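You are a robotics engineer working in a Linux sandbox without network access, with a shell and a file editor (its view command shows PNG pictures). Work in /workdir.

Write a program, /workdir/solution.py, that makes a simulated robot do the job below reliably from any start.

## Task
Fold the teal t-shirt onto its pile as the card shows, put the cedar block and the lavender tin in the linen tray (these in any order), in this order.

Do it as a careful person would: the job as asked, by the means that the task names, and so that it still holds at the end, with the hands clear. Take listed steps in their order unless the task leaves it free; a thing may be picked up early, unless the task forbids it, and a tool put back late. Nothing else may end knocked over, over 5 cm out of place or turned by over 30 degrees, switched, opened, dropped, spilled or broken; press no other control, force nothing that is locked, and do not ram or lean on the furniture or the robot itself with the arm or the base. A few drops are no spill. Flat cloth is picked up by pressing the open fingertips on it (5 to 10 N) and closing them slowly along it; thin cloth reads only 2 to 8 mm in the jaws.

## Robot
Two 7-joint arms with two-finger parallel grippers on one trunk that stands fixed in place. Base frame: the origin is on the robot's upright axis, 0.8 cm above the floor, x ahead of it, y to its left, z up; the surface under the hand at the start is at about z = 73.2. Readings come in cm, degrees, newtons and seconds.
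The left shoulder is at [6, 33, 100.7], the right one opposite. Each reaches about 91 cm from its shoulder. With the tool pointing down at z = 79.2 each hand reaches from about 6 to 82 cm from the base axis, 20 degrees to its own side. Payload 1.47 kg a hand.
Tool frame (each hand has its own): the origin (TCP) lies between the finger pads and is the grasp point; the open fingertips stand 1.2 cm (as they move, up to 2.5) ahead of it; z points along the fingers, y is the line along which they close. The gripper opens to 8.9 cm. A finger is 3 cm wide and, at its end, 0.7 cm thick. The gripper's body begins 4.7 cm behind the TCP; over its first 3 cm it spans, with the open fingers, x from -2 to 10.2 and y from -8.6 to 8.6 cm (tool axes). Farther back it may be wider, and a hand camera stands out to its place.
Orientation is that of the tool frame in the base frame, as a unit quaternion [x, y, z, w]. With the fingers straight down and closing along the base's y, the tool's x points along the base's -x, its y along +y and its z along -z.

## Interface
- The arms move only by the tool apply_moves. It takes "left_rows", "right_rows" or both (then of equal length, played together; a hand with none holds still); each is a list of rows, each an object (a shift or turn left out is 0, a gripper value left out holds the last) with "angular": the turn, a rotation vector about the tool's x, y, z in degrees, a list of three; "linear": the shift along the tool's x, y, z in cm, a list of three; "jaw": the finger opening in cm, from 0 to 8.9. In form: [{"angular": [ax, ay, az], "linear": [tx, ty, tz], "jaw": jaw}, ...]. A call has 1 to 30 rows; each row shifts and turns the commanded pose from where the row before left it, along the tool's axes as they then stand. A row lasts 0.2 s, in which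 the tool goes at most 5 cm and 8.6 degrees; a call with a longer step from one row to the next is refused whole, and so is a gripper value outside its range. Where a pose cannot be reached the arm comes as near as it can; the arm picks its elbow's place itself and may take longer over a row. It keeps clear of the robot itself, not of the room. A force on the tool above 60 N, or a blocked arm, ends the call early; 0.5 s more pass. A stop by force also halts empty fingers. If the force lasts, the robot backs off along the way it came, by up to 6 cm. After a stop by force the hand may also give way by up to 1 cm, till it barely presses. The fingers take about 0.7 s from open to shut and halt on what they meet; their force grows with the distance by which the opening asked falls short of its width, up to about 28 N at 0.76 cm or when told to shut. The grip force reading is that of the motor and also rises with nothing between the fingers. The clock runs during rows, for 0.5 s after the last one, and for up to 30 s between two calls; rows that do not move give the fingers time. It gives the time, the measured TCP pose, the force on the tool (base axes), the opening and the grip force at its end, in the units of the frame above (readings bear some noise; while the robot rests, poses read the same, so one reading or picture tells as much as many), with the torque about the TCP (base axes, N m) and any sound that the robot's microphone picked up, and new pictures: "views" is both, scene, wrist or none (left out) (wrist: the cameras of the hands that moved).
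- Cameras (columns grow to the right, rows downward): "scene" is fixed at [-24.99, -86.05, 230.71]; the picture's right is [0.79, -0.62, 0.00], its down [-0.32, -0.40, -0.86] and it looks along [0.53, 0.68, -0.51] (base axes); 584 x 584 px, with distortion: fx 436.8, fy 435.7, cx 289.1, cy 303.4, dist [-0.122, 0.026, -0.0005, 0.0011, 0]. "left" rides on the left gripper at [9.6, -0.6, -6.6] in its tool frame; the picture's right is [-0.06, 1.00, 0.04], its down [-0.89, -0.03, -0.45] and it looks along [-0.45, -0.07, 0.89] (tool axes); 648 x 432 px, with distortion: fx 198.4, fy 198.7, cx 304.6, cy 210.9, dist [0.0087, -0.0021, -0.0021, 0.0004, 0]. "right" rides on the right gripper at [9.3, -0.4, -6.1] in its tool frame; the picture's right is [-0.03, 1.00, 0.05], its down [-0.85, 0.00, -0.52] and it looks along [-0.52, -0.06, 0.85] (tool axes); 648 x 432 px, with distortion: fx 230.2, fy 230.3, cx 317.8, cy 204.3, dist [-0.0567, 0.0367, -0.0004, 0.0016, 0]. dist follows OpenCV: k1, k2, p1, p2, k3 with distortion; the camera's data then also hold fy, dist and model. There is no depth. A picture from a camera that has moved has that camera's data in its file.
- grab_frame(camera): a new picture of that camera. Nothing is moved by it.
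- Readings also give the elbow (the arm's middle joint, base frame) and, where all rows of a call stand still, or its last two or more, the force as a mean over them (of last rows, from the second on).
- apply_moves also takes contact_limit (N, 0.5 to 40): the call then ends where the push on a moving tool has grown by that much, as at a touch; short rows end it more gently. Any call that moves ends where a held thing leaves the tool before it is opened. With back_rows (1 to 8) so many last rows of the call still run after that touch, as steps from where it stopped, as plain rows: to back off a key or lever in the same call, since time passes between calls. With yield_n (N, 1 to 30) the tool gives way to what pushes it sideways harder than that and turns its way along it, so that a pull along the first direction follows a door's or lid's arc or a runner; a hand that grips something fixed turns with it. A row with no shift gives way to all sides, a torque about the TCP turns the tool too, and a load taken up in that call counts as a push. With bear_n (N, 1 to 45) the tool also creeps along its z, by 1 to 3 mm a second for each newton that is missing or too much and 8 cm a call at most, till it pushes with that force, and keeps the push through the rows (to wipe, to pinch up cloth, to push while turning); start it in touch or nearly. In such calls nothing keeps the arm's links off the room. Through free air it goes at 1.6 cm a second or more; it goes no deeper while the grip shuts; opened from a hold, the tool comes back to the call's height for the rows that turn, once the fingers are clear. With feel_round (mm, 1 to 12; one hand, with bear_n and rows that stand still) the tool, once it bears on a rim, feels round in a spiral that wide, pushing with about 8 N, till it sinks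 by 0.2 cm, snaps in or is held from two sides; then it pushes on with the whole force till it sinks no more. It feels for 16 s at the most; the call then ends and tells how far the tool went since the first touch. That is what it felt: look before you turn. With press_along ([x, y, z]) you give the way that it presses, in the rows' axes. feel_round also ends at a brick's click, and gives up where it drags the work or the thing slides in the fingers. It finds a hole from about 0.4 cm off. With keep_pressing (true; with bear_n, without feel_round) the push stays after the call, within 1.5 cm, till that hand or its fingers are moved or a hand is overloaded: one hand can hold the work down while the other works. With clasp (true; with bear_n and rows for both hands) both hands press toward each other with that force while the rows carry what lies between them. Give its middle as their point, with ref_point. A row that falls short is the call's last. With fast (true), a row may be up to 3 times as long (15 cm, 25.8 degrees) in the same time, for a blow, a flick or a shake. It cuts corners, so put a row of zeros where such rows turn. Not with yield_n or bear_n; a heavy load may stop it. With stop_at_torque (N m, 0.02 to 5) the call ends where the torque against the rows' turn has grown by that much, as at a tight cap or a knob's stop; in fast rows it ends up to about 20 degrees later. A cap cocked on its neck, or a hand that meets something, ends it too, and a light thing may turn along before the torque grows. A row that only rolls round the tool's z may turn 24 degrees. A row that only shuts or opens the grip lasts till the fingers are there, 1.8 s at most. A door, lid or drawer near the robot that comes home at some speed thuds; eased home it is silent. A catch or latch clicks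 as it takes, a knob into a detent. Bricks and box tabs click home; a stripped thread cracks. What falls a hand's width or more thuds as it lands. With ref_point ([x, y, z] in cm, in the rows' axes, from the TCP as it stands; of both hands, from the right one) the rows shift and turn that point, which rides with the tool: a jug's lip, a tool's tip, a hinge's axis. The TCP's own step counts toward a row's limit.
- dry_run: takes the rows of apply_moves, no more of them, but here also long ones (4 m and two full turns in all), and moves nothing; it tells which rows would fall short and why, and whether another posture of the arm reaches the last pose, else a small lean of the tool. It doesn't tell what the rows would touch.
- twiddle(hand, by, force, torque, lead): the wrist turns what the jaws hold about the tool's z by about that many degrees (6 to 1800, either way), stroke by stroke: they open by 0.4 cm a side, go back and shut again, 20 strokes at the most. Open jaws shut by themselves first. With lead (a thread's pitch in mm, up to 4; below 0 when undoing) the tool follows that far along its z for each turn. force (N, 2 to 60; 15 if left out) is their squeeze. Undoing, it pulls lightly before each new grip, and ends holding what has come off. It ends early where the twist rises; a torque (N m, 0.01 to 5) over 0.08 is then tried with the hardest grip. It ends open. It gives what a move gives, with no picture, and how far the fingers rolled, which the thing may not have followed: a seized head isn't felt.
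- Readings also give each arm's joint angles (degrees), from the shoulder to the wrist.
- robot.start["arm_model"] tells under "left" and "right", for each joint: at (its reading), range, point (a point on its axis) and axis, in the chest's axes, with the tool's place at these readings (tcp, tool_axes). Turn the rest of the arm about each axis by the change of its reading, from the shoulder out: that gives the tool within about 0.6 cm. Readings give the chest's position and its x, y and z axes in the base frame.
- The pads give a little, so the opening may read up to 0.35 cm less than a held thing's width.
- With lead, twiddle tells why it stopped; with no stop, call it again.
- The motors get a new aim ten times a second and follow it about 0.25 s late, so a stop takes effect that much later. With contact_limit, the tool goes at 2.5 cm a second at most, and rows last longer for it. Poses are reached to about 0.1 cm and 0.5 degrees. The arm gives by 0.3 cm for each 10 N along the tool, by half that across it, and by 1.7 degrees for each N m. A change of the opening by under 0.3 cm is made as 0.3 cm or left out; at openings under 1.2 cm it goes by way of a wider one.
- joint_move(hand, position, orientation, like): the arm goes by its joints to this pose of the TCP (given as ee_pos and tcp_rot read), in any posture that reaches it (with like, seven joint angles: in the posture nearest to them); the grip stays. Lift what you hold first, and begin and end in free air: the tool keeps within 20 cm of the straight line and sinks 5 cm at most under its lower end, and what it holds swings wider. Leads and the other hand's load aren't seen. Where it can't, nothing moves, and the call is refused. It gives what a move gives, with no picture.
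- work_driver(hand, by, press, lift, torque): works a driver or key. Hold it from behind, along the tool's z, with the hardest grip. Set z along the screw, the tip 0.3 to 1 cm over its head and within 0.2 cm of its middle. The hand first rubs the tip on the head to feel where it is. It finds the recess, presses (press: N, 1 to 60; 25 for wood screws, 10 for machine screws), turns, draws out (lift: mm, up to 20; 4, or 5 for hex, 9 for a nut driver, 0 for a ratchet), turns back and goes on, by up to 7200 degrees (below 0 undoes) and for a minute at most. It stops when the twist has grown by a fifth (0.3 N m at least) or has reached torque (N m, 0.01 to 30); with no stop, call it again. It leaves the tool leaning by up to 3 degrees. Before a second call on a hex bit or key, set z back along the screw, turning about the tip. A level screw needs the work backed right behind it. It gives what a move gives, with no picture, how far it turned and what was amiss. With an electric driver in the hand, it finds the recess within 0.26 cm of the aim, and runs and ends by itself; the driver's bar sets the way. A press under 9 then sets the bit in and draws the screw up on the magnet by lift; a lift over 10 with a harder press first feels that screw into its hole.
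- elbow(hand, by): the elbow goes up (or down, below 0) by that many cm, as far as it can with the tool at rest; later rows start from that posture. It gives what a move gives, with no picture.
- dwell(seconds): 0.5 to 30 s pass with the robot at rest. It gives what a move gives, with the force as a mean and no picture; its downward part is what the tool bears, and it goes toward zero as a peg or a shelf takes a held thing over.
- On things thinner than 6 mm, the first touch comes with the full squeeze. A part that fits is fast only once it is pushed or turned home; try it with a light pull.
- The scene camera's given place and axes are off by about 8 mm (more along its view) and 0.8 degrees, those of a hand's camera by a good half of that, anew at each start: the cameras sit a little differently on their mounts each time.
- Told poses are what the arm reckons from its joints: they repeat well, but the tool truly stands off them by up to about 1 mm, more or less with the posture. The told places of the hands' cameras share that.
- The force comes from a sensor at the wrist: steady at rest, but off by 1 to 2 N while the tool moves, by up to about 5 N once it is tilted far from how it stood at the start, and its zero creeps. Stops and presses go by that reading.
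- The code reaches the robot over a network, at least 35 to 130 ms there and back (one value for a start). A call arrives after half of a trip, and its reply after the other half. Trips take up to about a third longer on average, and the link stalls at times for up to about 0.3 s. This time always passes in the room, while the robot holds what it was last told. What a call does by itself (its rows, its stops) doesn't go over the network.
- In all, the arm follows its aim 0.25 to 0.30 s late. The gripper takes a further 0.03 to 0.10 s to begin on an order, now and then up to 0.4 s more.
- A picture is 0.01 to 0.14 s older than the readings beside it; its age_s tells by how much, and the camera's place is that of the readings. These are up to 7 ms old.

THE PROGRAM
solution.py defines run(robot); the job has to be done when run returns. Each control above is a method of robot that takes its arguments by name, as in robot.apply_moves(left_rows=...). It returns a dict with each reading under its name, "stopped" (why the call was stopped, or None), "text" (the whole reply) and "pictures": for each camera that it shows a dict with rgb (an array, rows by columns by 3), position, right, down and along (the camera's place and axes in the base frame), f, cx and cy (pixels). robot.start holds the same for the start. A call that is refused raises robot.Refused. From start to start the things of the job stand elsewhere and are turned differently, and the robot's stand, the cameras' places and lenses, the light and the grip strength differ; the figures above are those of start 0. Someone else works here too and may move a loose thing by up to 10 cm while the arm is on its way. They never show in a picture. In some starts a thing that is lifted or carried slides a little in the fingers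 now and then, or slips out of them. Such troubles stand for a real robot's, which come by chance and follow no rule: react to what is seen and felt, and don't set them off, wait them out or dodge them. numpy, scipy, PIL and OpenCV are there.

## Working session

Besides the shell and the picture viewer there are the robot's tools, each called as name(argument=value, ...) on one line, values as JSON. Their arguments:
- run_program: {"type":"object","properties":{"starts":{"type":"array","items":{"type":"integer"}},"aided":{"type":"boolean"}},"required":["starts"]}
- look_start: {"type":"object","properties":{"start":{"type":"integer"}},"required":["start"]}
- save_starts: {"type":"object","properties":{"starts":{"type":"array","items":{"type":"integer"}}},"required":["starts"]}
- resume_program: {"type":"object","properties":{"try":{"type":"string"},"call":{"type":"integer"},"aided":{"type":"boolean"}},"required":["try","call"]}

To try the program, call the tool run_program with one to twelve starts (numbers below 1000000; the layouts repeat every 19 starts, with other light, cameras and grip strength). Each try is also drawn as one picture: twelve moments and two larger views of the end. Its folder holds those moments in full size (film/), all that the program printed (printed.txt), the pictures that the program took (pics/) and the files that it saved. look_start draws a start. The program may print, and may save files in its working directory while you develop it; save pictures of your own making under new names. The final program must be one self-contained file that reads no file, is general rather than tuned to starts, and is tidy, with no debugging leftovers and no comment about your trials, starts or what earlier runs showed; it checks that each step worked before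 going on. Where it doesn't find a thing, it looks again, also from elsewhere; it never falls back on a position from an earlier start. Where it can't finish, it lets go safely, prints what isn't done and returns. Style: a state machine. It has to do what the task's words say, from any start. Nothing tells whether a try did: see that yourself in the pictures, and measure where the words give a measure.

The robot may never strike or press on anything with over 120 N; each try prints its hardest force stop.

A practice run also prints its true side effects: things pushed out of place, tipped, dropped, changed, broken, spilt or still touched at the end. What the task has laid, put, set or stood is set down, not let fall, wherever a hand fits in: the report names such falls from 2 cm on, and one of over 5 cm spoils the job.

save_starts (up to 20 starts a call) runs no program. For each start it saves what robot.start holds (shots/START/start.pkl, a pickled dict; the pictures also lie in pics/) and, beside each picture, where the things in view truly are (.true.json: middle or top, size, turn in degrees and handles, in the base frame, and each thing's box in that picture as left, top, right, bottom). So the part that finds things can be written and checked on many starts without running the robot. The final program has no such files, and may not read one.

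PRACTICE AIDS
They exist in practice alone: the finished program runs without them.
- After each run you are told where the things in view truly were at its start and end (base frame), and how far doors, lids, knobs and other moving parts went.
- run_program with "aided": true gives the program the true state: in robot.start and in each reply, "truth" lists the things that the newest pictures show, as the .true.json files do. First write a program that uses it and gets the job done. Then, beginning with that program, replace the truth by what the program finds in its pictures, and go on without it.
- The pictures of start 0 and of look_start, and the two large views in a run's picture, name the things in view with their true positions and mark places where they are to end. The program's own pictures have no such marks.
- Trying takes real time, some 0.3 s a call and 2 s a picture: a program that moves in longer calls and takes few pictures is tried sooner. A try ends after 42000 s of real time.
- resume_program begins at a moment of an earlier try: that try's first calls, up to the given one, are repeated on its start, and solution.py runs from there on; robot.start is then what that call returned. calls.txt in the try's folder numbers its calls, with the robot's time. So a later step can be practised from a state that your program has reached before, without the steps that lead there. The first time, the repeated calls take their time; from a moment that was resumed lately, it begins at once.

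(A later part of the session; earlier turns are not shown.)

run_program(starts=[11,30,49,68,87,0,1,2,3,5,7,10], aided=true)

```text
start 11: the program ran to its end; ended at 71 s after 38 calls; force stops 0; side effects: none; picture: runs/015_start11/film.png
truly, at the start (base frame, cm): teal baby t-shirt middle [69.1, -11.4, 74.5], its own corners (two of the hem, then the upper outer ends) [[52.7, 4.2, 74.4], [49.4, -22.5, 74.7], [75.3, -33.3, 74.5], [80.4, 8.2, 74.5]], the middle of its top edge [85.1, -13.4, 74.4], 100% lying open; cedar block middle [61.3, 29.3, 75.2], turned -73.0 degrees; linen tray top [64.4, -53.7, 74.6], turned -98.0 degrees; lavender tin middle [59.9, 15.2, 75.3], turned 0.0 degrees
truly, at the end (base frame, cm): teal baby t-shirt middle [70.1, -9.1, 74.7], its own corners (two of the hem, then the upper outer ends) [[52.8, 3.4, 74.4], [55.9, -22.7, 74.5], [80.0, -6.3, 75.7], [80.5, 7.3, 74.5]], the middle of its top edge [85.1, -13.8, 74.4], 79% lying open; cedar block middle [61.3, 29.3, 75.2], turned -73.0 degrees; linen tray top [64.4, -53.7, 74.6], turned -98.0 degrees; lavender tin middle [59.9, 15.2, 75.3], turned 0.0 degrees; folded baby t-shirt middle [59.7, -53.6, 77.6], turned -97.0 degrees; folded baby t-shirt middle [60.4, -53.0, 75.6], turned -100.0 degrees
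truly, parts that move: brown carton left bottom flap turns from 90 (shut) to 0 (open) degrees: 0 at the start, 0 to 0 on the way, 0 at the end; brown carton back wall turns from 90 (shut) to 0 (open) degrees: 178 at the start, 178 to 178 on the way, 178 at the end

start 30: the program ran to its end; ended at 155 s after 75 calls; force stops 0; side effects: none; picture: runs/015_start30/film.png
truly, at the start (base frame, cm): teal baby t-shirt middle [69.1, -11.4, 74.5], its own corners (two of the hem, then the upper outer ends) [[52.7, 4.2, 74.4], [49.4, -22.5, 74.7], [75.3, -33.3, 74.5], [80.4, 8.2, 74.5]], the middle of its top edge [85.1, -13.4, 74.4], 100% lying open; cedar block middle [61.3, 29.3, 75.2], turned -73.0 degrees; linen tray top [64.4, -53.7, 74.6], turned -98.0 degrees; lavender tin middle [59.9, 15.2, 75.3], turned 0.0 degrees
truly, at the end (base frame, cm): teal baby t-shirt middle [62.2, -53.6, 80.9], its own corners (two of the hem, then the upper outer ends) [[64.5, -53.9, 79.0], [64.8, -48.2, 78.8], [68.6, -49.7, 78.9], [61.8, -59.0, 78.7]], the middle of its top edge [68.4, -51.8, 80.2], 27% lying open; cedar block middle [61.3, 29.3, 75.2], turned -73.0 degrees; lavender tin middle [59.9, 15.2, 75.3], turned 0.0 degrees; folded baby t-shirt middle [59.7, -53.6, 77.6], turned -97.0 degrees; folded baby t-shirt middle [60.4, -53.0, 75.6], turned -100.0 degrees; linen tray middle [64.4, -53.7, 75.3], turned -98.0 degrees; folding card middle [88.2, -53.2, 85.9], turned -95.0 degrees
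truly, parts that move: brown carton left bottom flap turns from 90 (shut) to 0 (open) degrees: 0 at the start, 0 to 0 on the way, 0 at the end; brown carton back top flap turns from 90 (shut) to 0 (open) degrees: 0 at the start, 0 to 0 on the way, 0 at the end; brown carton back wall turns from 90 (shut) to 0 (open) degrees: 178 at the start, 178 to 178 on the way, 178 at the end; brown carton back bottom flap turns from 90 (shut) to 0 (open) degrees: 0 at the start, 0 to 0 on the way, 0 at the end

start 49: the program ran to its end; ended at 147 s after 74 calls; force stops 0; side effects: none; picture: runs/015_start49/film.png
truly, at the start (base frame, cm): teal baby t-shirt middle [69.1, -11.4, 74.5], its own corners (two of the hem, then the upper outer ends) [[52.7, 4.2, 74.4], [49.4, -22.5, 74.7], [75.3, -33.3, 74.5], [80.4, 8.2, 74.5]], the middle of its top edge [85.1, -13.4, 74.4], 100% lying open; cedar block middle [61.3, 29.3, 75.2], turned -73.0 degrees; linen tray top [64.4, -53.7, 74.6], turned -98.0 degrees; lavender tin middle [59.9, 15.2, 75.3], turned 0.0 degrees; folded baby t-shirt middle [59.7, -53.6, 77.6], turned -97.0 degrees; folded baby t-shirt middle [60.4, -53.0, 75.6], turned -100.0 degrees; linen tray middle [64.4, -53.7, 75.3], turned -98.0 degrees; folding card middle [88.2, -53.2, 85.9], turned -95.0 degrees
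truly, at the end (base frame, cm): teal baby t-shirt middle [59.3, -53.2, 80.2], its own corners (two of the hem, then the upper outer ends) [[65.6, -54.6, 78.8], [63.2, -46.5, 79.2], [63.0, -57.1, 79.8], [65.7, -58.7, 78.8]], the middle of its top edge [68.7, -51.4, 79.4], 32% lying open; lavender tin middle [59.9, 15.2, 75.3], turned 0.0 degrees; folded baby t-shirt middle [59.7, -53.6, 77.6], turned -97.0 degrees; folded baby t-shirt middle [60.4, -53.0, 75.6], turned -100.0 degrees; linen tray middle [64.4, -53.7, 75.3], turned -98.0 degrees; folding card middle [88.2, -53.2, 85.9], turned -95.0 degrees
truly, parts that move: brown carton left bottom flap turns from 90 (shut) to 0 (open) degrees: 0 at the start, 0 to 0 on the way, 0 at the end; brown carton left wall turns from 90 (shut) to 0 (open) degrees: 2 at the start, 2 to 2 on the way, 2 at the end; brown carton front bottom flap turns from 90 (shut) to 0 (open) degrees: 0 at the start, 0 to 0 on the way, 0 at the end; brown carton back top flap turns from 90 (shut) to 0 (open) degrees: 0 at the start, 0 to 0 on the way, 0 at the end; brown carton back wall turns from 90 (shut) to 0 (open) degrees: 178 at the start, 178 to 178 on the way, 178 at the end; brown carton back bottom flap turns from 90 (shut) to 0 (open) degrees: 0 at the start, 0 to 0 on the way, 0 at the end

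start 68: the program ran to its end; ended at 70 s after 38 calls; force stops 0; side effects: none; picture: runs/015_start68/film.png
truly, at the start (base frame, cm): teal baby t-shirt middle [69.1, -11.4, 74.5], its own corners (two of the hem, then the upper outer ends) [[52.7, 4.2, 74.4], [49.4, -22.5, 74.7], [75.3, -33.3, 74.5], [80.4, 8.2, 74.5]], the middle of its top edge [85.1, -13.4, 74.4], 100% lying open; cedar block middle [61.3, 29.3, 75.2], turned -73.0 degrees; linen tray top [64.4, -53.7, 74.6], turned -98.0 degrees; lavender tin middle [59.9, 15.2, 75.3], turned 0.0 degrees
truly, at the end (base frame, cm): teal baby t-shirt middle [70.7, -7.1, 74.7], its own corners (two of the hem, then the upper outer ends) [[52.7, 3.8, 74.4], [57.0, -21.0, 74.4], [79.3, -2.5, 75.9], [79.8, 9.7, 74.4]], the middle of its top edge [86.4, -10.6, 74.4], 77% lying open; cedar block middle [61.3, 29.3, 75.2], turned -73.0 degrees; linen tray top [64.4, -53.7, 74.6], turned -98.0 degrees; lavender tin middle [59.9, 15.2, 75.3], turned 0.0 degrees; folded baby t-shirt middle [59.7, -53.6, 77.6], turned -97.0 degrees; folded baby t-shirt middle [60.4, -53.0, 75.6], turned -100.0 degrees
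truly, parts that move: brown carton left bottom flap turns from 90 (shut) to 0 (open) degrees: 0 at the start, 0 to 0 on the way, 0 at the end; brown carton front bottom flap turns from 90 (shut) to 0 (open) degrees: 0 at the start, 0 to 0 on the way, 0 at the end; brown carton back top flap turns from 90 (shut) to 0 (open) degrees: 0 at the start, 0 to 0 on the way, 0 at the end; brown carton back wall turns from 90 (shut) to 0 (open) degrees: 178 at the start, 178 to 178 on the way, 178 at the end

start 87: the program ran to its end; ended at 123 s after 65 calls; force stops 0; side effects: none; picture: runs/015_start87/film.png
truly, at the start (base frame, cm): teal baby t-shirt middle [69.1, -11.4, 74.5], its own corners (two of the hem, then the upper outer ends) [[52.7, 4.2, 74.4], [49.4, -22.5, 74.7], [75.3, -33.3, 74.5], [80.4, 8.2, 74.5]], the middle of its top edge [85.1, -13.4, 74.4], 100% lying open; cedar block middle [61.3, 29.3, 75.2], turned -73.0 degrees; linen tray top [64.4, -53.7, 74.6], turned -98.0 degrees; lavender tin middle [59.9, 15.2, 75.3], turned 0.0 degrees
truly, at the end (base frame, cm): teal baby t-shirt middle [58.8, -53.3, 80.3], its own corners (two of the hem, then the upper outer ends) [[63.1, -57.7, 78.9], [62.7, -46.6, 79.2], [66.3, -56.6, 79.0], [65.3, -51.8, 78.8]], the middle of its top edge [68.7, -55.1, 78.6], 33% lying open; cedar block middle [61.3, 29.3, 75.2], turned -73.0 degrees; folded baby t-shirt middle [59.7, -53.6, 77.6], turned -97.0 degrees; folded baby t-shirt middle [60.4, -53.0, 75.6], turned -100.0 degrees; linen tray middle [64.4, -53.7, 75.3], turned -98.0 degrees; folding card middle [88.2, -53.2, 85.9], turned -95.0 degrees
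truly, parts that move: brown carton left bottom flap turns from 90 (shut) to 0 (open) degrees: 0 at the start, 0 to 0 on the way, 0 at the end; brown carton back bottom flap turns from 90 (shut) to 0 (open) degrees: 0 at the start, 0 to 0 on the way, 0 at the end; brown carton back wall turns from 90 (shut) to 0 (open) degrees: 178 at the start, 178 to 178 on the way, 178 at the end; brown carton back top flap turns from 90 (shut) to 0 (open) degrees: 0 at the start, 0 to 0 on the way, 0 at the end

start 0: the program ran to its end; ended at 287 s after 123 calls; force stops 0; side effects: none; picture: runs/015_start0/film.png
truly, at the start (base frame, cm): teal baby t-shirt middle [76.3, 33.1, 76.2], its own corners (two of the hem, then the upper outer ends) [[79.0, 34.5, 73.3], [81.6, 28.3, 73.3], [79.8, 25.3, 73.2], [70.8, 38.8, 73.4]], the middle of its top edge [77.6, 30.4, 76.9], 23% lying open; cedar block middle [55.1, 48.0, 74.2], turned -113.0 degrees; linen tray top [68.2, -31.5, 73.6], turned -89.0 degrees; lavender tin middle [60.8, 32.9, 74.3], turned -24.0 degrees; folded baby t-shirt middle [63.5, -32.1, 76.6], turned -88.0 degrees; folded baby t-shirt middle [64.0, -31.5, 74.6], turned -91.0 degrees; linen tray middle [68.2, -31.5, 74.3], turned -89.0 degrees; folding card middle [92.1, -31.7, 84.8], turned -88.0 degrees
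truly, at the end (base frame, cm): teal baby t-shirt middle [73.9, 11.0, 73.8], its own corners (two of the hem, then the upper outer ends) [[59.0, 0.0, 73.3], [61.8, 25.1, 74.2], [79.6, 26.8, 73.3], [79.9, -9.2, 73.6]], the middle of its top edge [71.0, 9.1, 73.8], 62% lying open; cedar block middle [55.1, 48.0, 74.2], turned -113.0 degrees; linen tray top [68.2, -31.5, 73.6], turned -89.0 degrees; lavender tin middle [60.8, 32.9, 74.3], turned -24.0 degrees; folding card middle [92.1, -31.7, 84.8], turned -88.0 degrees; linen tray middle [68.2, -31.5, 74.3], turned -89.0 degrees; folded baby t-shirt middle [64.0, -31.5, 74.6], turned -91.0 degrees; folded baby t-shirt middle [63.5, -32.1, 76.6], turned -88.0 degrees
truly, parts that move: brown carton back wall turns from 90 (shut) to 0 (open) degrees: 178 at the start, 178 to 178 on the way, 178 at the end; brown carton back bottom flap turns from 90 (shut) to 0 (open) degrees: 0 at the start, 0 to 0 on the way, 0 at the end; brown carton back top flap turns from 90 (shut) to 0 (open) degrees: 0 at the start, 0 to 0 on the way, 0 at the end

start 1: the program ran to its end; ended at 277 s after 122 calls; force stops 0; side effects: none; picture: runs/015_start1/film.png
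truly, at the start (base frame, cm): teal baby t-shirt middle [79.9, 12.0, 78.3], its own corners (two of the hem, then the upper outer ends) [[84.9, 15.4, 75.1], [81.4, 14.1, 75.1], [71.9, 17.4, 75.6], [82.8, 2.7, 75.1]], the middle of its top edge [71.4, 8.0, 75.7], 24% lying open; cedar block middle [59.1, 25.7, 75.9], turned -95.0 degrees; linen tray top [65.2, -46.6, 75.4], turned -92.0 degrees; lavender tin middle [59.2, 11.0, 76.1], turned -18.0 degrees; folded baby t-shirt middle [60.7, -47.0, 78.4], turned -91.0 degrees; folded baby t-shirt middle [61.2, -46.4, 76.4], turned -93.0 degrees
truly, at the end (base frame, cm): teal baby t-shirt middle [84.6, -10.0, 75.6], its own corners (two of the hem, then the upper outer ends) [[69.8, 0.6, 75.6], [70.2, -22.5, 75.9], [89.7, -29.1, 75.6], [87.7, 10.3, 75.7]], the middle of its top edge [84.6, -9.8, 75.6], 66% lying open; cedar block middle [59.1, 25.7, 75.9], turned -95.0 degrees; linen tray top [65.2, -46.6, 75.4], turned -92.0 degrees; lavender tin middle [59.2, 11.0, 76.1], turned -18.0 degrees; folded baby t-shirt middle [60.7, -47.0, 78.4], turned -91.0 degrees; folded baby t-shirt middle [61.2, -46.4, 76.4], turned -93.0 degrees; linen tray middle [65.2, -46.6, 76.1], turned -92.0 degrees
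truly, parts that move: brown carton left wall turns from 90 (shut) to 0 (open) degrees: 2 at the start, 2 to 2 on the way, 2 at the end; brown carton left bottom flap turns from 90 (shut) to 0 (open) degrees: 0 at the start, 0 to 0 on the way, 0 at the end; brown carton front bottom flap turns from 90 (shut) to 0 (open) degrees: 0 at the start, 0 to 0 on the way, 0 at the end; brown carton back bottom flap turns from 90 (shut) to 0 (open) degrees: 0 at the start, 0 to 0 on the way, 0 at the end

start 2: the program ran to its end; ended at 297 s after 122 calls; force stops 0; side effects: none; picture: runs/015_start2/film.png
truly, at the start (base frame, cm): teal baby t-shirt middle [80.7, 21.4, 76.8], its own corners (two of the hem, then the upper outer ends) [[78.0, 20.3, 73.9], [75.8, 26.6, 73.9], [77.7, 29.4, 73.8], [85.8, 15.3, 74.0]], the middle of its top edge [79.6, 24.2, 77.5], 22% lying open; cedar block middle [63.7, 38.1, 74.7], turned -48.0 degrees; linen tray top [67.3, -42.4, 74.2], turned -97.0 degrees; lavender tin middle [60.9, 23.9, 74.8], turned 10.0 degrees; folded baby t-shirt middle [62.2, -42.4, 77.2], turned -95.0 degrees; folded baby t-shirt middle [62.8, -41.8, 75.2], turned -98.0 degrees; linen tray middle [67.3, -42.4, 74.9], turned -97.0 degrees
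truly, at the end (base frame, cm): teal baby t-shirt middle [75.1, 0.2, 74.4], its own corners (two of the hem, then the upper outer ends) [[81.1, -20.4, 75.8], [72.3, -2.3, 74.8], [83.9, 20.1, 74.8], [59.0, -9.2, 74.5]], the middle of its top edge [65.6, 10.6, 74.2], 72% lying open; cedar block middle [63.7, 38.1, 74.7], turned -48.0 degrees; linen tray top [67.3, -42.4, 74.2], turned -97.0 degrees; lavender tin middle [61.0, 24.8, 74.8], turned 11.0 degrees; folding card middle [91.1, -41.6, 85.4], turned -94.0 degrees; linen tray middle [67.3, -42.4, 74.9], turned -97.0 degrees; folded baby t-shirt middle [62.8, -41.8, 75.2], turned -98.0 degrees; folded baby t-shirt middle [62.2, -42.4, 77.2], turned -95.0 degrees
truly, parts that move: brown carton left bottom flap turns from 90 (shut) to 0 (open) degrees: 0 at the start, 0 to 0 on the way, 0 at the end; brown carton front bottom flap turns from 90 (shut) to 0 (open) degrees: 0 at the start, 0 to 0 on the way, 0 at the end

start 3: the program ran to its end; ended at 279 s after 114 calls; force stops 0; side effects: none; picture: runs/015_start3/film.png
truly, at the start (base frame, cm): teal baby t-shirt middle [76.5, 38.1, 76.9], its own corners (two of the hem, then the upper outer ends) [[81.2, 42.0, 73.7], [77.9, 40.4, 73.7], [68.1, 42.7, 74.1], [80.5, 29.2, 73.6]], the middle of its top edge [68.6, 33.3, 74.2], 24% lying open; cedar block middle [56.0, 49.6, 74.6], turned -91.0 degrees; linen tray top [70.5, -23.5, 73.9], turned -90.0 degrees; lavender tin middle [56.4, 39.0, 74.7], turned 3.0 degrees; folded baby t-shirt middle [65.9, -24.0, 76.9], turned -89.0 degrees
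truly, at the end (base frame, cm): teal baby t-shirt middle [74.6, 17.5, 74.1], its own corners (two of the hem, then the upper outer ends) [[82.5, 36.8, 74.7], [68.5, 21.7, 74.8], [80.7, -2.9, 74.8], [58.3, 26.4, 74.1]], the middle of its top edge [66.7, 6.8, 73.9], 65% lying open; cedar block middle [56.0, 49.6, 74.6], turned -91.0 degrees; linen tray top [70.5, -23.5, 73.9], turned -90.0 degrees; lavender tin middle [56.4, 39.0, 74.7], turned 3.0 degrees; folding card middle [93.7, -23.4, 85.2], turned -87.0 degrees; linen tray middle [70.5, -23.5, 74.6], turned -90.0 degrees; folded baby t-shirt middle [66.4, -23.4, 74.9], turned -92.0 degrees; folded baby t-shirt middle [65.9, -24.0, 76.9], turned -89.0 degrees
truly, parts that move: brown carton back wall turns from 90 (shut) to 0 (open) degrees: 178 at the start, 178 to 178 on the way, 178 at the end; brown carton back bottom flap turns from 90 (shut) to 0 (open) degrees: 0 at the start, 0 to 0 on the way, 0 at the end

start 5: the program ran to its end; ended at 261 s after 128 calls; force stops 0; side effects: none; picture: runs/015_start5/film.png
truly, at the start (base frame, cm): teal baby t-shirt middle [77.7, 35.9, 77.5], its own corners (two of the hem, then the upper outer ends) [[73.3, 31.7, 74.3], [76.5, 33.6, 74.3], [86.4, 31.7, 74.7], [73.4, 44.6, 74.2]], the middle of its top edge [85.5, 41.1, 74.8], 24% lying open; cedar block middle [55.1, 47.4, 75.1], turned -71.0 degrees; linen tray top [73.3, -26.0, 74.5], turned -87.0 degrees; lavender tin middle [56.2, 34.6, 75.3], turned 36.0 degrees; folded baby t-shirt middle [68.4, -26.8, 77.5], turned -86.0 degrees; folded baby t-shirt middle [68.9, -26.1, 75.5], turned -88.0 degrees; linen tray middle [73.3, -26.0, 75.2], turned -87.0 degrees
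truly, at the end (base frame, cm): teal baby t-shirt middle [76.2, 14.9, 74.8], its own corners (two of the hem, then the upper outer ends) [[58.7, 25.1, 75.0], [61.2, 2.2, 74.6], [79.3, -1.7, 74.7], [78.8, 33.3, 76.1]], the middle of its top edge [85.3, 15.2, 75.5], 75% lying open; cedar block middle [55.1, 47.4, 75.1], turned -71.0 degrees; linen tray top [73.3, -26.0, 74.5], turned -87.0 degrees; lavender tin middle [56.2, 34.6, 75.3], turned 36.0 degrees; folded baby t-shirt middle [68.4, -26.8, 77.5], turned -86.0 degrees; folded baby t-shirt middle [68.9, -26.1, 75.5], turned -88.0 degrees; linen tray middle [73.3, -26.0, 75.2], turned -87.0 degrees
truly, parts that move: brown carton back wall turns from 90 (shut) to 0 (open) degrees: 178 at the start, 178 to 178 on the way, 178 at the end; brown carton back top flap turns from 90 (shut) to 0 (open) degrees: 0 at the start, 0 to 0 on the way, 0 at the end; brown carton back bottom flap turns from 90 (shut) to 0 (open) degrees: 0 at the start, 0 to 0 on the way, 0 at the end; brown carton left bottom flap turns from 90 (shut) to 0 (open) degrees: 0 at the start, 0 to 0 on the way, 0 at the end

start 7: the program ran to its end; ended at 282 s after 128 calls; force stops 0; side effects: none; picture: runs/015_start7/film.png
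truly, at the start (base frame, cm): teal baby t-shirt middle [77.9, 19.0, 77.6], its own corners (two of the hem, then the upper outer ends) [[81.3, 23.5, 74.9], [83.2, 15.4, 74.9], [80.1, 9.4, 76.0], [72.0, 16.1, 74.9]], the middle of its top edge [74.6, 14.1, 80.5], 24% lying open; cedar block middle [59.8, 36.1, 75.8], turned -85.0 degrees; linen tray top [66.6, -45.3, 75.1], turned -101.0 degrees; lavender tin middle [61.1, 26.0, 75.9], turned 6.0 degrees; folded baby t-shirt middle [61.9, -44.9, 78.2], turned -100.0 degrees; folded baby t-shirt middle [62.5, -44.4, 76.2], turned -102.0 degrees
truly, at the end (base frame, cm): teal baby t-shirt middle [73.7, -1.9, 75.3], its own corners (two of the hem, then the upper outer ends) [[57.6, 10.1, 75.2], [56.2, -13.4, 76.0], [81.3, -21.5, 75.6], [83.0, 17.5, 76.1]], the middle of its top edge [84.8, -3.0, 74.9], 86% lying open; cedar block middle [59.8, 36.1, 75.8], turned -85.0 degrees; linen tray top [66.6, -45.3, 75.1], turned -101.0 degrees; lavender tin middle [61.1, 26.0, 75.9], turned 6.0 degrees; folding card middle [90.8, -42.5, 86.4], turned -91.0 degrees; linen tray middle [66.6, -45.3, 75.8], turned -101.0 degrees; folded baby t-shirt middle [62.5, -44.4, 76.2], turned -102.0 degrees; folded baby t-shirt middle [61.9, -44.9, 78.2], turned -100.0 degrees
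truly, parts that move: brown carton left wall turns from 90 (shut) to 0 (open) degrees: 2 at the start, 2 to 2 on the way, 2 at the end; brown carton left bottom flap turns from 90 (shut) to 0 (open) degrees: 0 at the start, 0 to 0 on the way, 0 at the end; brown carton front bottom flap turns from 90 (shut) to 0 (open) degrees: 0 at the start, 0 to 0 on the way, 0 at the end; brown carton back bottom flap turns from 90 (shut) to 0 (open) degrees: 0 at the start, 0 to 0 on the way, 0 at the end

start 10: the program ran to its end; ended at 294 s after 137 calls; force stops 0; side effects: none; picture: runs/015_start10/film.png
truly, at the start (base frame, cm): teal baby t-shirt middle [82.3, 19.7, 76.1], its own corners (two of the hem, then the upper outer ends) [[79.4, 18.8, 73.2], [77.7, 25.3, 73.2], [79.8, 28.0, 73.1], [86.9, 13.3, 73.3]], the middle of its top edge [81.3, 22.6, 76.8], 22% lying open; cedar block middle [63.5, 38.3, 74.0], turned -95.0 degrees; linen tray top [63.3, -35.1, 73.5], turned -97.0 degrees; lavender tin middle [63.2, 26.9, 74.1], turned -3.0 degrees; folded baby t-shirt middle [58.8, -35.1, 76.5], turned -96.0 degrees; folded baby t-shirt middle [59.4, -34.5, 74.5], turned -99.0 degrees; linen tray middle [63.3, -35.1, 74.2], turned -97.0 degrees
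truly, at the end (base frame, cm): teal baby t-shirt middle [69.9, 0.9, 73.6], its own corners (two of the hem, then the upper outer ends) [[54.5, 15.0, 74.0], [52.4, -9.9, 73.8], [70.8, -13.6, 74.8], [74.8, 18.5, 75.1]], the middle of its top edge [80.7, -0.2, 74.3], 78% lying open; cedar block middle [63.5, 38.3, 74.0], turned -95.0 degrees; linen tray top [63.3, -35.1, 73.5], turned -97.0 degrees; lavender tin middle [63.2, 26.9, 74.1], turned -3.0 degrees; folded baby t-shirt middle [58.8, -35.1, 76.5], turned -96.0 degrees; folded baby t-shirt middle [59.4, -34.5, 74.5], turned -99.0 degrees; linen tray middle [63.3, -35.1, 74.2], turned -97.0 degrees
```

```bash
cd /workdir; ls; ls src dev runs | head -150; wc -l src/*
```

```text
__pycache__
dev
pics
runs
shots
solution.py
src
start0
view
dev:
base.py
build.sh
cam.py
d_job12.py
e1.py
e2.py
e3.py
e4.py
e5.py
fv.py
k2.py
k3.py
k4.py
kin.py
kv.py
lg.sh
lib.py
m.sh
mo.py
mock.py
ms.py
off.py
s1.py
sheet.py
sim.py
t1.py
t2.py
t3.py
z10.py
z12.py
z14.py

runs:
002_start11
003_start0
005_start0
006_start1
006_start11
006_start30
006_start49
007_start11
007_start30
007_start49
007_start68
007_start87
008_start0
008_start1
008_start12
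008_start13
008_start15
008_start16
008_start2
008_start4
008_start5
008_start6
008_start7
008_start8
009_start0
009_start1
009_start106
009_start11
009_start13
009_start2
009_start3
009_start30
009_start4
009_start5
009_start7
009_start87
009_start9
010_start0
010_start1
010_start11
010_start13
010_start2
010_start30
010_start5
010_start7
011_start0
011_start1
011_start2
012_start106
012_start11
012_start13
012_start19
012_start20
012_start3
012_start30
012_start4
012_start49
012_start6
012_start68
012_start87
013_start106
013_start11
013_start125
013_start30
013_start49
013_start68
013_start87
014_start106
014_start11
014_start125
014_start144
014_start30
014_start49
014_start68
014_start87
015_start0
015_start1
015_start10
015_start11
015_start2
015_start3
015_start30
015_start49
015_start5
015_start68
015_start7
015_start87

src:
a_base.py
b_eyes.py
c_shirt.py
d_job.py
z_dev.py
  274 src/a_base.py
  244 src/b_eyes.py
  134 src/c_shirt.py
  507 src/d_job.py
   37 src/z_dev.py
 1196 total
```

```bash
cd /workdir; cat src/a_base.py
```

```text
"""Folds the teal t-shirt onto its pile, then puts the cedar block and the lavender tin in the tray.

Lengths are in cm, angles in degrees and places in the base frame. Poses of a hand are those of its
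fingertips. The job is a state machine (class Job): each state looks, acts and names the next state.
"""
from collections import Counter, namedtuple
import os, pickle, time, re  #D

import cv2
import numpy as np
from scipy import ndimage
from scipy.optimize import least_squares, minimize
from scipy.spatial.transform import Rotation

HANDS = ("left", "right")
SIDE = {"left": 1, "right": -1}
OTHER = {"left": "right", "right": "left"}
UP = np.array([0.0, 0.0, 1.0])
WIDE = 8.9                  # the jaws' widest opening
FINGER_HALF_WIDTH = 1.45
FINGER_LENGTH = 2.5         # from the TCP to the tips of nearly shut fingers
CAMERA_MOUNT = np.array([9.5, 0.0, -6.4])
CAMERA_DOWN_TILT = 29       # the tilt at which a hand's camera looks straight down
EASY_STRETCH = 61.0
FULL_STRETCH = 64.0
ELBOW_UP = [20, -10, 0, 120, 0, 45, 0]
ROUGH_TABLE_Z = 73.7
T0 = time.time()  #D
START = int(os.getcwd().split('start')[-1].split('_')[0]) if 'start' in os.getcwd() else -1  #D
np.set_printoptions(precision=1, suppress=True, linewidth=200)  #D
KEPT = [0]  #D
def keep(name, thing):  #D
    KEPT[0] += 1; print('  keep', KEPT[0], name)  #D
    import __main__  #D
    for k, v in list(globals().items()):  #D
        if isinstance(v, type) and v.__module__ == '<run_path>': v.__module__ = '__main__'; setattr(__main__, k, v)  #D
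    if START >= 0: pickle.dump(thing, open(f'k{KEPT[0]:03d}_{name}.pkl', 'wb'))  #D


class Hitch(Exception):
    """A step did not go as planned."""


# ---------------------------------------------------------------- geometry

def turn(axis, degrees):
    return Rotation.from_euler(axis, degrees, degrees=True).as_matrix()


def heading(degrees):
    return np.array([np.cos(np.radians(degrees)), np.sin(np.radians(degrees))])


def bearing(vector):
    return float(np.degrees(np.arctan2(vector[1], vector[0])))


def wrap(degrees, period=360.0):
    return (degrees + period / 2) % period - period / 2


def length(vector):
    return float(np.linalg.norm(vector))


def unit(vector):
    return np.asarray(vector, float) / max(length(vector), 1e-9)


def at(xy, z):
    return np.array([xy[0], xy[1], z], float)


def blend(axes, other, share):
    """The orientation that lies this share of the way from one to the other."""
    return axes @ Rotation.from_rotvec(Rotation.from_matrix(axes.T @ other).as_rotvec() * share).as_matrix()


class Frame:
    """A level frame with coordinates (ahead, left)."""

    def __init__(self, origin, yaw):
        self.origin = np.array(origin[:2], float)
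        self.yaw = float(yaw)
        self.axes = np.array([heading(yaw), heading(yaw + 90)])
        self.ahead, self.left = self.axes

    def world(self, local):
        return self.origin + np.asarray(local, float) @ self.axes

    def local(self, world):
        return (np.asarray(world, float)[..., :2] - self.origin) @ self.axes.T


# ---------------------------------------------------------------- the arms

Goal = namedtuple("Goal", "tip axes jaw", defaults=(None, None, None))


def aim(yaw, tilt):
    """Tool axes with the fingers tilted from straight down toward yaw, and the camera on that side."""
    return turn("z", yaw) @ turn("y", -tilt) @ np.diag([1.0, -1.0, -1.0])


def level(yaw, pitch, side):
    """Tool axes with one finger over the other, heading toward yaw and pitched down; the camera is on this side."""
    return aim(yaw, 90 - pitch) @ turn("z", -90 * side)


def tip_offset(axes):
    """From the TCP to the lowest edge of the fingertips."""
    return axes @ [-FINGER_HALF_WIDTH * np.clip(axes[2, 0] / 0.4, -1, 1), 0, FINGER_LENGTH]


def shoulder(hand):
    return np.array([6.0, 33.0 * SIDE[hand], 100.7])


def outward(hand, place):
    """The bearing of a place from a hand's shoulder."""
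    return bearing(np.asarray(place)[:2] - shoulder(hand)[:2])


def stretch(hand, tip, axes):
    """How far the upper arm and the forearm have to span for this pose."""
    wrist = tip - tip_offset(axes) - 24.7 * axes[:, 2] - shoulder(hand)
    along = wrist @ axes[:, 2]
    return float(np.hypot(along, np.sqrt(max(wrist @ wrist - along ** 2, 0)) - 7.6))


def reaching(hand, tip, yaw, least=0, most=55):
    """The axes of this yaw with the least tilt at which the hand reaches the place with ease."""
    choices = [aim(yaw, tilt) for tilt in np.arange(least, most + 1, 2.5)]
    spans = np.array([stretch(hand, tip, axes) for axes in choices])
    return choices[int(np.argmax(spans <= max(EASY_STRETCH, spans.min() + 0.5)))]


def leaning(axes, toward, degrees):
    """These axes with the fingers swung toward a bearing."""
    return Rotation.from_rotvec(at(heading(toward - 90), 0) * degrees, degrees=True).as_matrix() @ axes


def within_reach(hand, goal):
    """The goal with the fingers swung outward, and then drawn in, as far as the arm's length demands."""
    tip, axes = goal.tip, goal.axes
    while stretch(hand, tip, axes) > FULL_STRETCH:
        swung = leaning(axes, outward(hand, tip), 2)
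        if swung[2, 2] < -0.4 and stretch(hand, tip, swung) < stretch(hand, tip, axes) - 0.1:
            axes = swung
        else:
            tip = tip - at(0.3 * heading(outward(hand, tip)), 0)
    return Goal(tip, axes, goal.jaw)


def camera_at(place, yaw=0, tilt=CAMERA_DOWN_TILT):
    """The goal that brings a hand's camera to this place, with the fingers out of the way."""
    axes = aim(yaw, tilt)
    return Goal(np.asarray(place, float) - axes @ CAMERA_MOUNT + tip_offset(axes), axes, WIDE)


class Leg:
    """A straight move of one or both hands to their goals; with ramp the jaws move evenly along it."""

    def __init__(self, goals, rows=1, step=4.8, ramp=False):
        self.goals, self.rows, self.step, self.ramp = goals, rows, step, ramp


class Arms:
    """Moves the hands through legs and keeps the newest readings."""

    def __init__(self, robot):
        self.robot = robot
        self.reply = robot.start
        self.jaw = dict.fromkeys(HANDS, WIDE)
        self.sunk = dict.fromkeys(HANDS, 0.0)   # how far a pressing hand's aim lies under its place

    def axes(self, hand):
        return Rotation.from_quat(self.reply[hand + "_tcp_rot"]).as_matrix()

    def tip(self, hand):
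        return np.array(self.reply[hand + "_ee_pos"], float) + tip_offset(self.axes(hand))

    def gap(self, hand):
        return float(self.reply[hand + "_finger_gap"])

    def joints(self, hand):
        return np.array(self.reply[hand + "_joint angles"], float)

    def force(self, hand):
        return np.array(self.reply[hand + "_force"], float)

    def _tracks(self, legs, coarse=False):
        """For each hand that the legs name, its poses row by row, from where it is aimed now."""
        tracks = {hand: [Goal(self.tip(hand) - self.sunk[hand] * UP, self.axes(hand), self.jaw[hand])]
                  for hand in HANDS if any(hand in leg.goals for leg in legs)}
        for leg in legs:
            count, ends = leg.rows, {}
            for hand, track in tracks.items():
                now = track[-1]
                end = Goal(*(old if new is None else new for old, new in zip(now, leg.goals.get(hand, Goal()))))
                end = within_reach(hand, end)
                angle = Rotation.from_matrix(now.axes.T @ end.axes).magnitude()
                count = max(count, int(np.ceil(max((length(end.tip - now.tip) + 6 * angle) / leg.step,
                                                   np.degrees(angle) / 8.4))))
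                ends[hand] = now, end
            count = 1 if coarse else count
            for hand, (now, end) in ends.items():
                for share in np.arange(1, count + 1) / count:
                    jaw = now.jaw + (end.jaw - now.jaw) * share if leg.ramp else end.jaw
                    tracks[hand].append(Goal(now.tip + (end.tip - now.tip) * share,
                                             blend(now.axes, end.axes, share), jaw))
        return tracks

    @staticmethod
    def _rows(track):
        rows = []
        for now, then in zip(track, track[1:]):
            shift = (then.tip - tip_offset(then.axes)) - (now.tip - tip_offset(now.axes))
            row = {"linear": (now.axes.T @ shift).tolist(),
                   "angular": Rotation.from_matrix(now.axes.T @ then.axes).as_rotvec(degrees=True).tolist()}
            if then.jaw != now.jaw:
                row["jaw"] = float(np.clip(then.jaw, 0, WIDE))
            rows.append(row)
        return rows

    def move(self, *legs, **options):
        """Plays the legs. Tells whether a touch that was asked for ended them; any other stop is a hitch."""
        tracks = self._tracks(legs)
        count = len(next(iter(tracks.values()))) - 1
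        t = self.reply['time_s']  #D
        for first in range(0, count, 30):
            parts = {hand: track[first:first + 31] for hand, track in tracks.items()}
            try:
                self.reply = self.robot.apply_moves(
                    **{hand + "_rows": self._rows(part) for hand, part in parts.items()}, **options)
            except self.robot.Refused as refusal:
                raise Hitch(f"a move was refused: {refusal}") from refusal
            self.show(count, t)  #D
            for hand, part in parts.items():
                self.jaw[hand] = part[-1].jaw
                self.sunk[hand] = 0.4 if "bear_n" in options else 0.0
            if self.reply["stopped"] and "contact_limit" in options:
                return True
            if self.reply["stopped"] or "out of reach" in self.reply["text"]:
                raise Hitch(self.reply["stopped"] or "a pose was out of reach")
        return False

    def can_move(self, *legs):
        """Whether the arms reach every pose of these legs without meeting each other."""
        rows = {hand + "_rows": self._rows(track) for hand, track in self._tracks(legs, coarse=True).items()}
        try:
            text = self.robot.dry_run(**rows)["text"]
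            if 'fall short' in text: print('  dry n', re.sub(r'hand would fall short: row [0-9, ]*|\(1 is at the shoulder\)', '', text).replace('\n', ' ')[:250])  #D
            return "fall short" not in text
        except self.robot.Refused:
            return False

    def show(self, count, t):  #D
        import inspect; L = self.reply; f = inspect.currentframe().f_back.f_back  #D
        print(f"  {f.f_code.co_name} n{count} dt{L['time_s']-t:.1f} t{L['time_s']:.0f} r{time.time()-T0:.0f}", *[f"| {h[0]} {self.tip(h)} F{length(self.force(h)):.0f} {self.gap(h)} q{self.joints(h).astype(int)}" for h in HANDS], 'STOP ' + L['stopped'][:70] if L['stopped'] else '')  #D
        for l in L['text'].split('\n'):  #D
            if not l.startswith(('time_s', 'left_', 'right_', 'chest', 'head pan', 'stopped', 'left joints', 'right joints', 'pictures')): print('     !', l[:220])  #D
    def swing(self, hand, goal, like=ELBOW_UP):
        """Brings an arm to a goal by its joints, in the posture that leaves it the most room."""
        try:
            self.reply = self.robot.joint_move(
                hand=hand, position=(goal.tip - tip_offset(goal.axes)).tolist(),
                orientation=Rotation.from_matrix(goal.axes).as_quat().tolist(), like=like)
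        except self.robot.Refused as refusal:
            raise Hitch(f"a move by the joints was refused: {refusal}") from refusal
        self.sunk[hand] = 0.0
        self.show(0, 0)  #D
```

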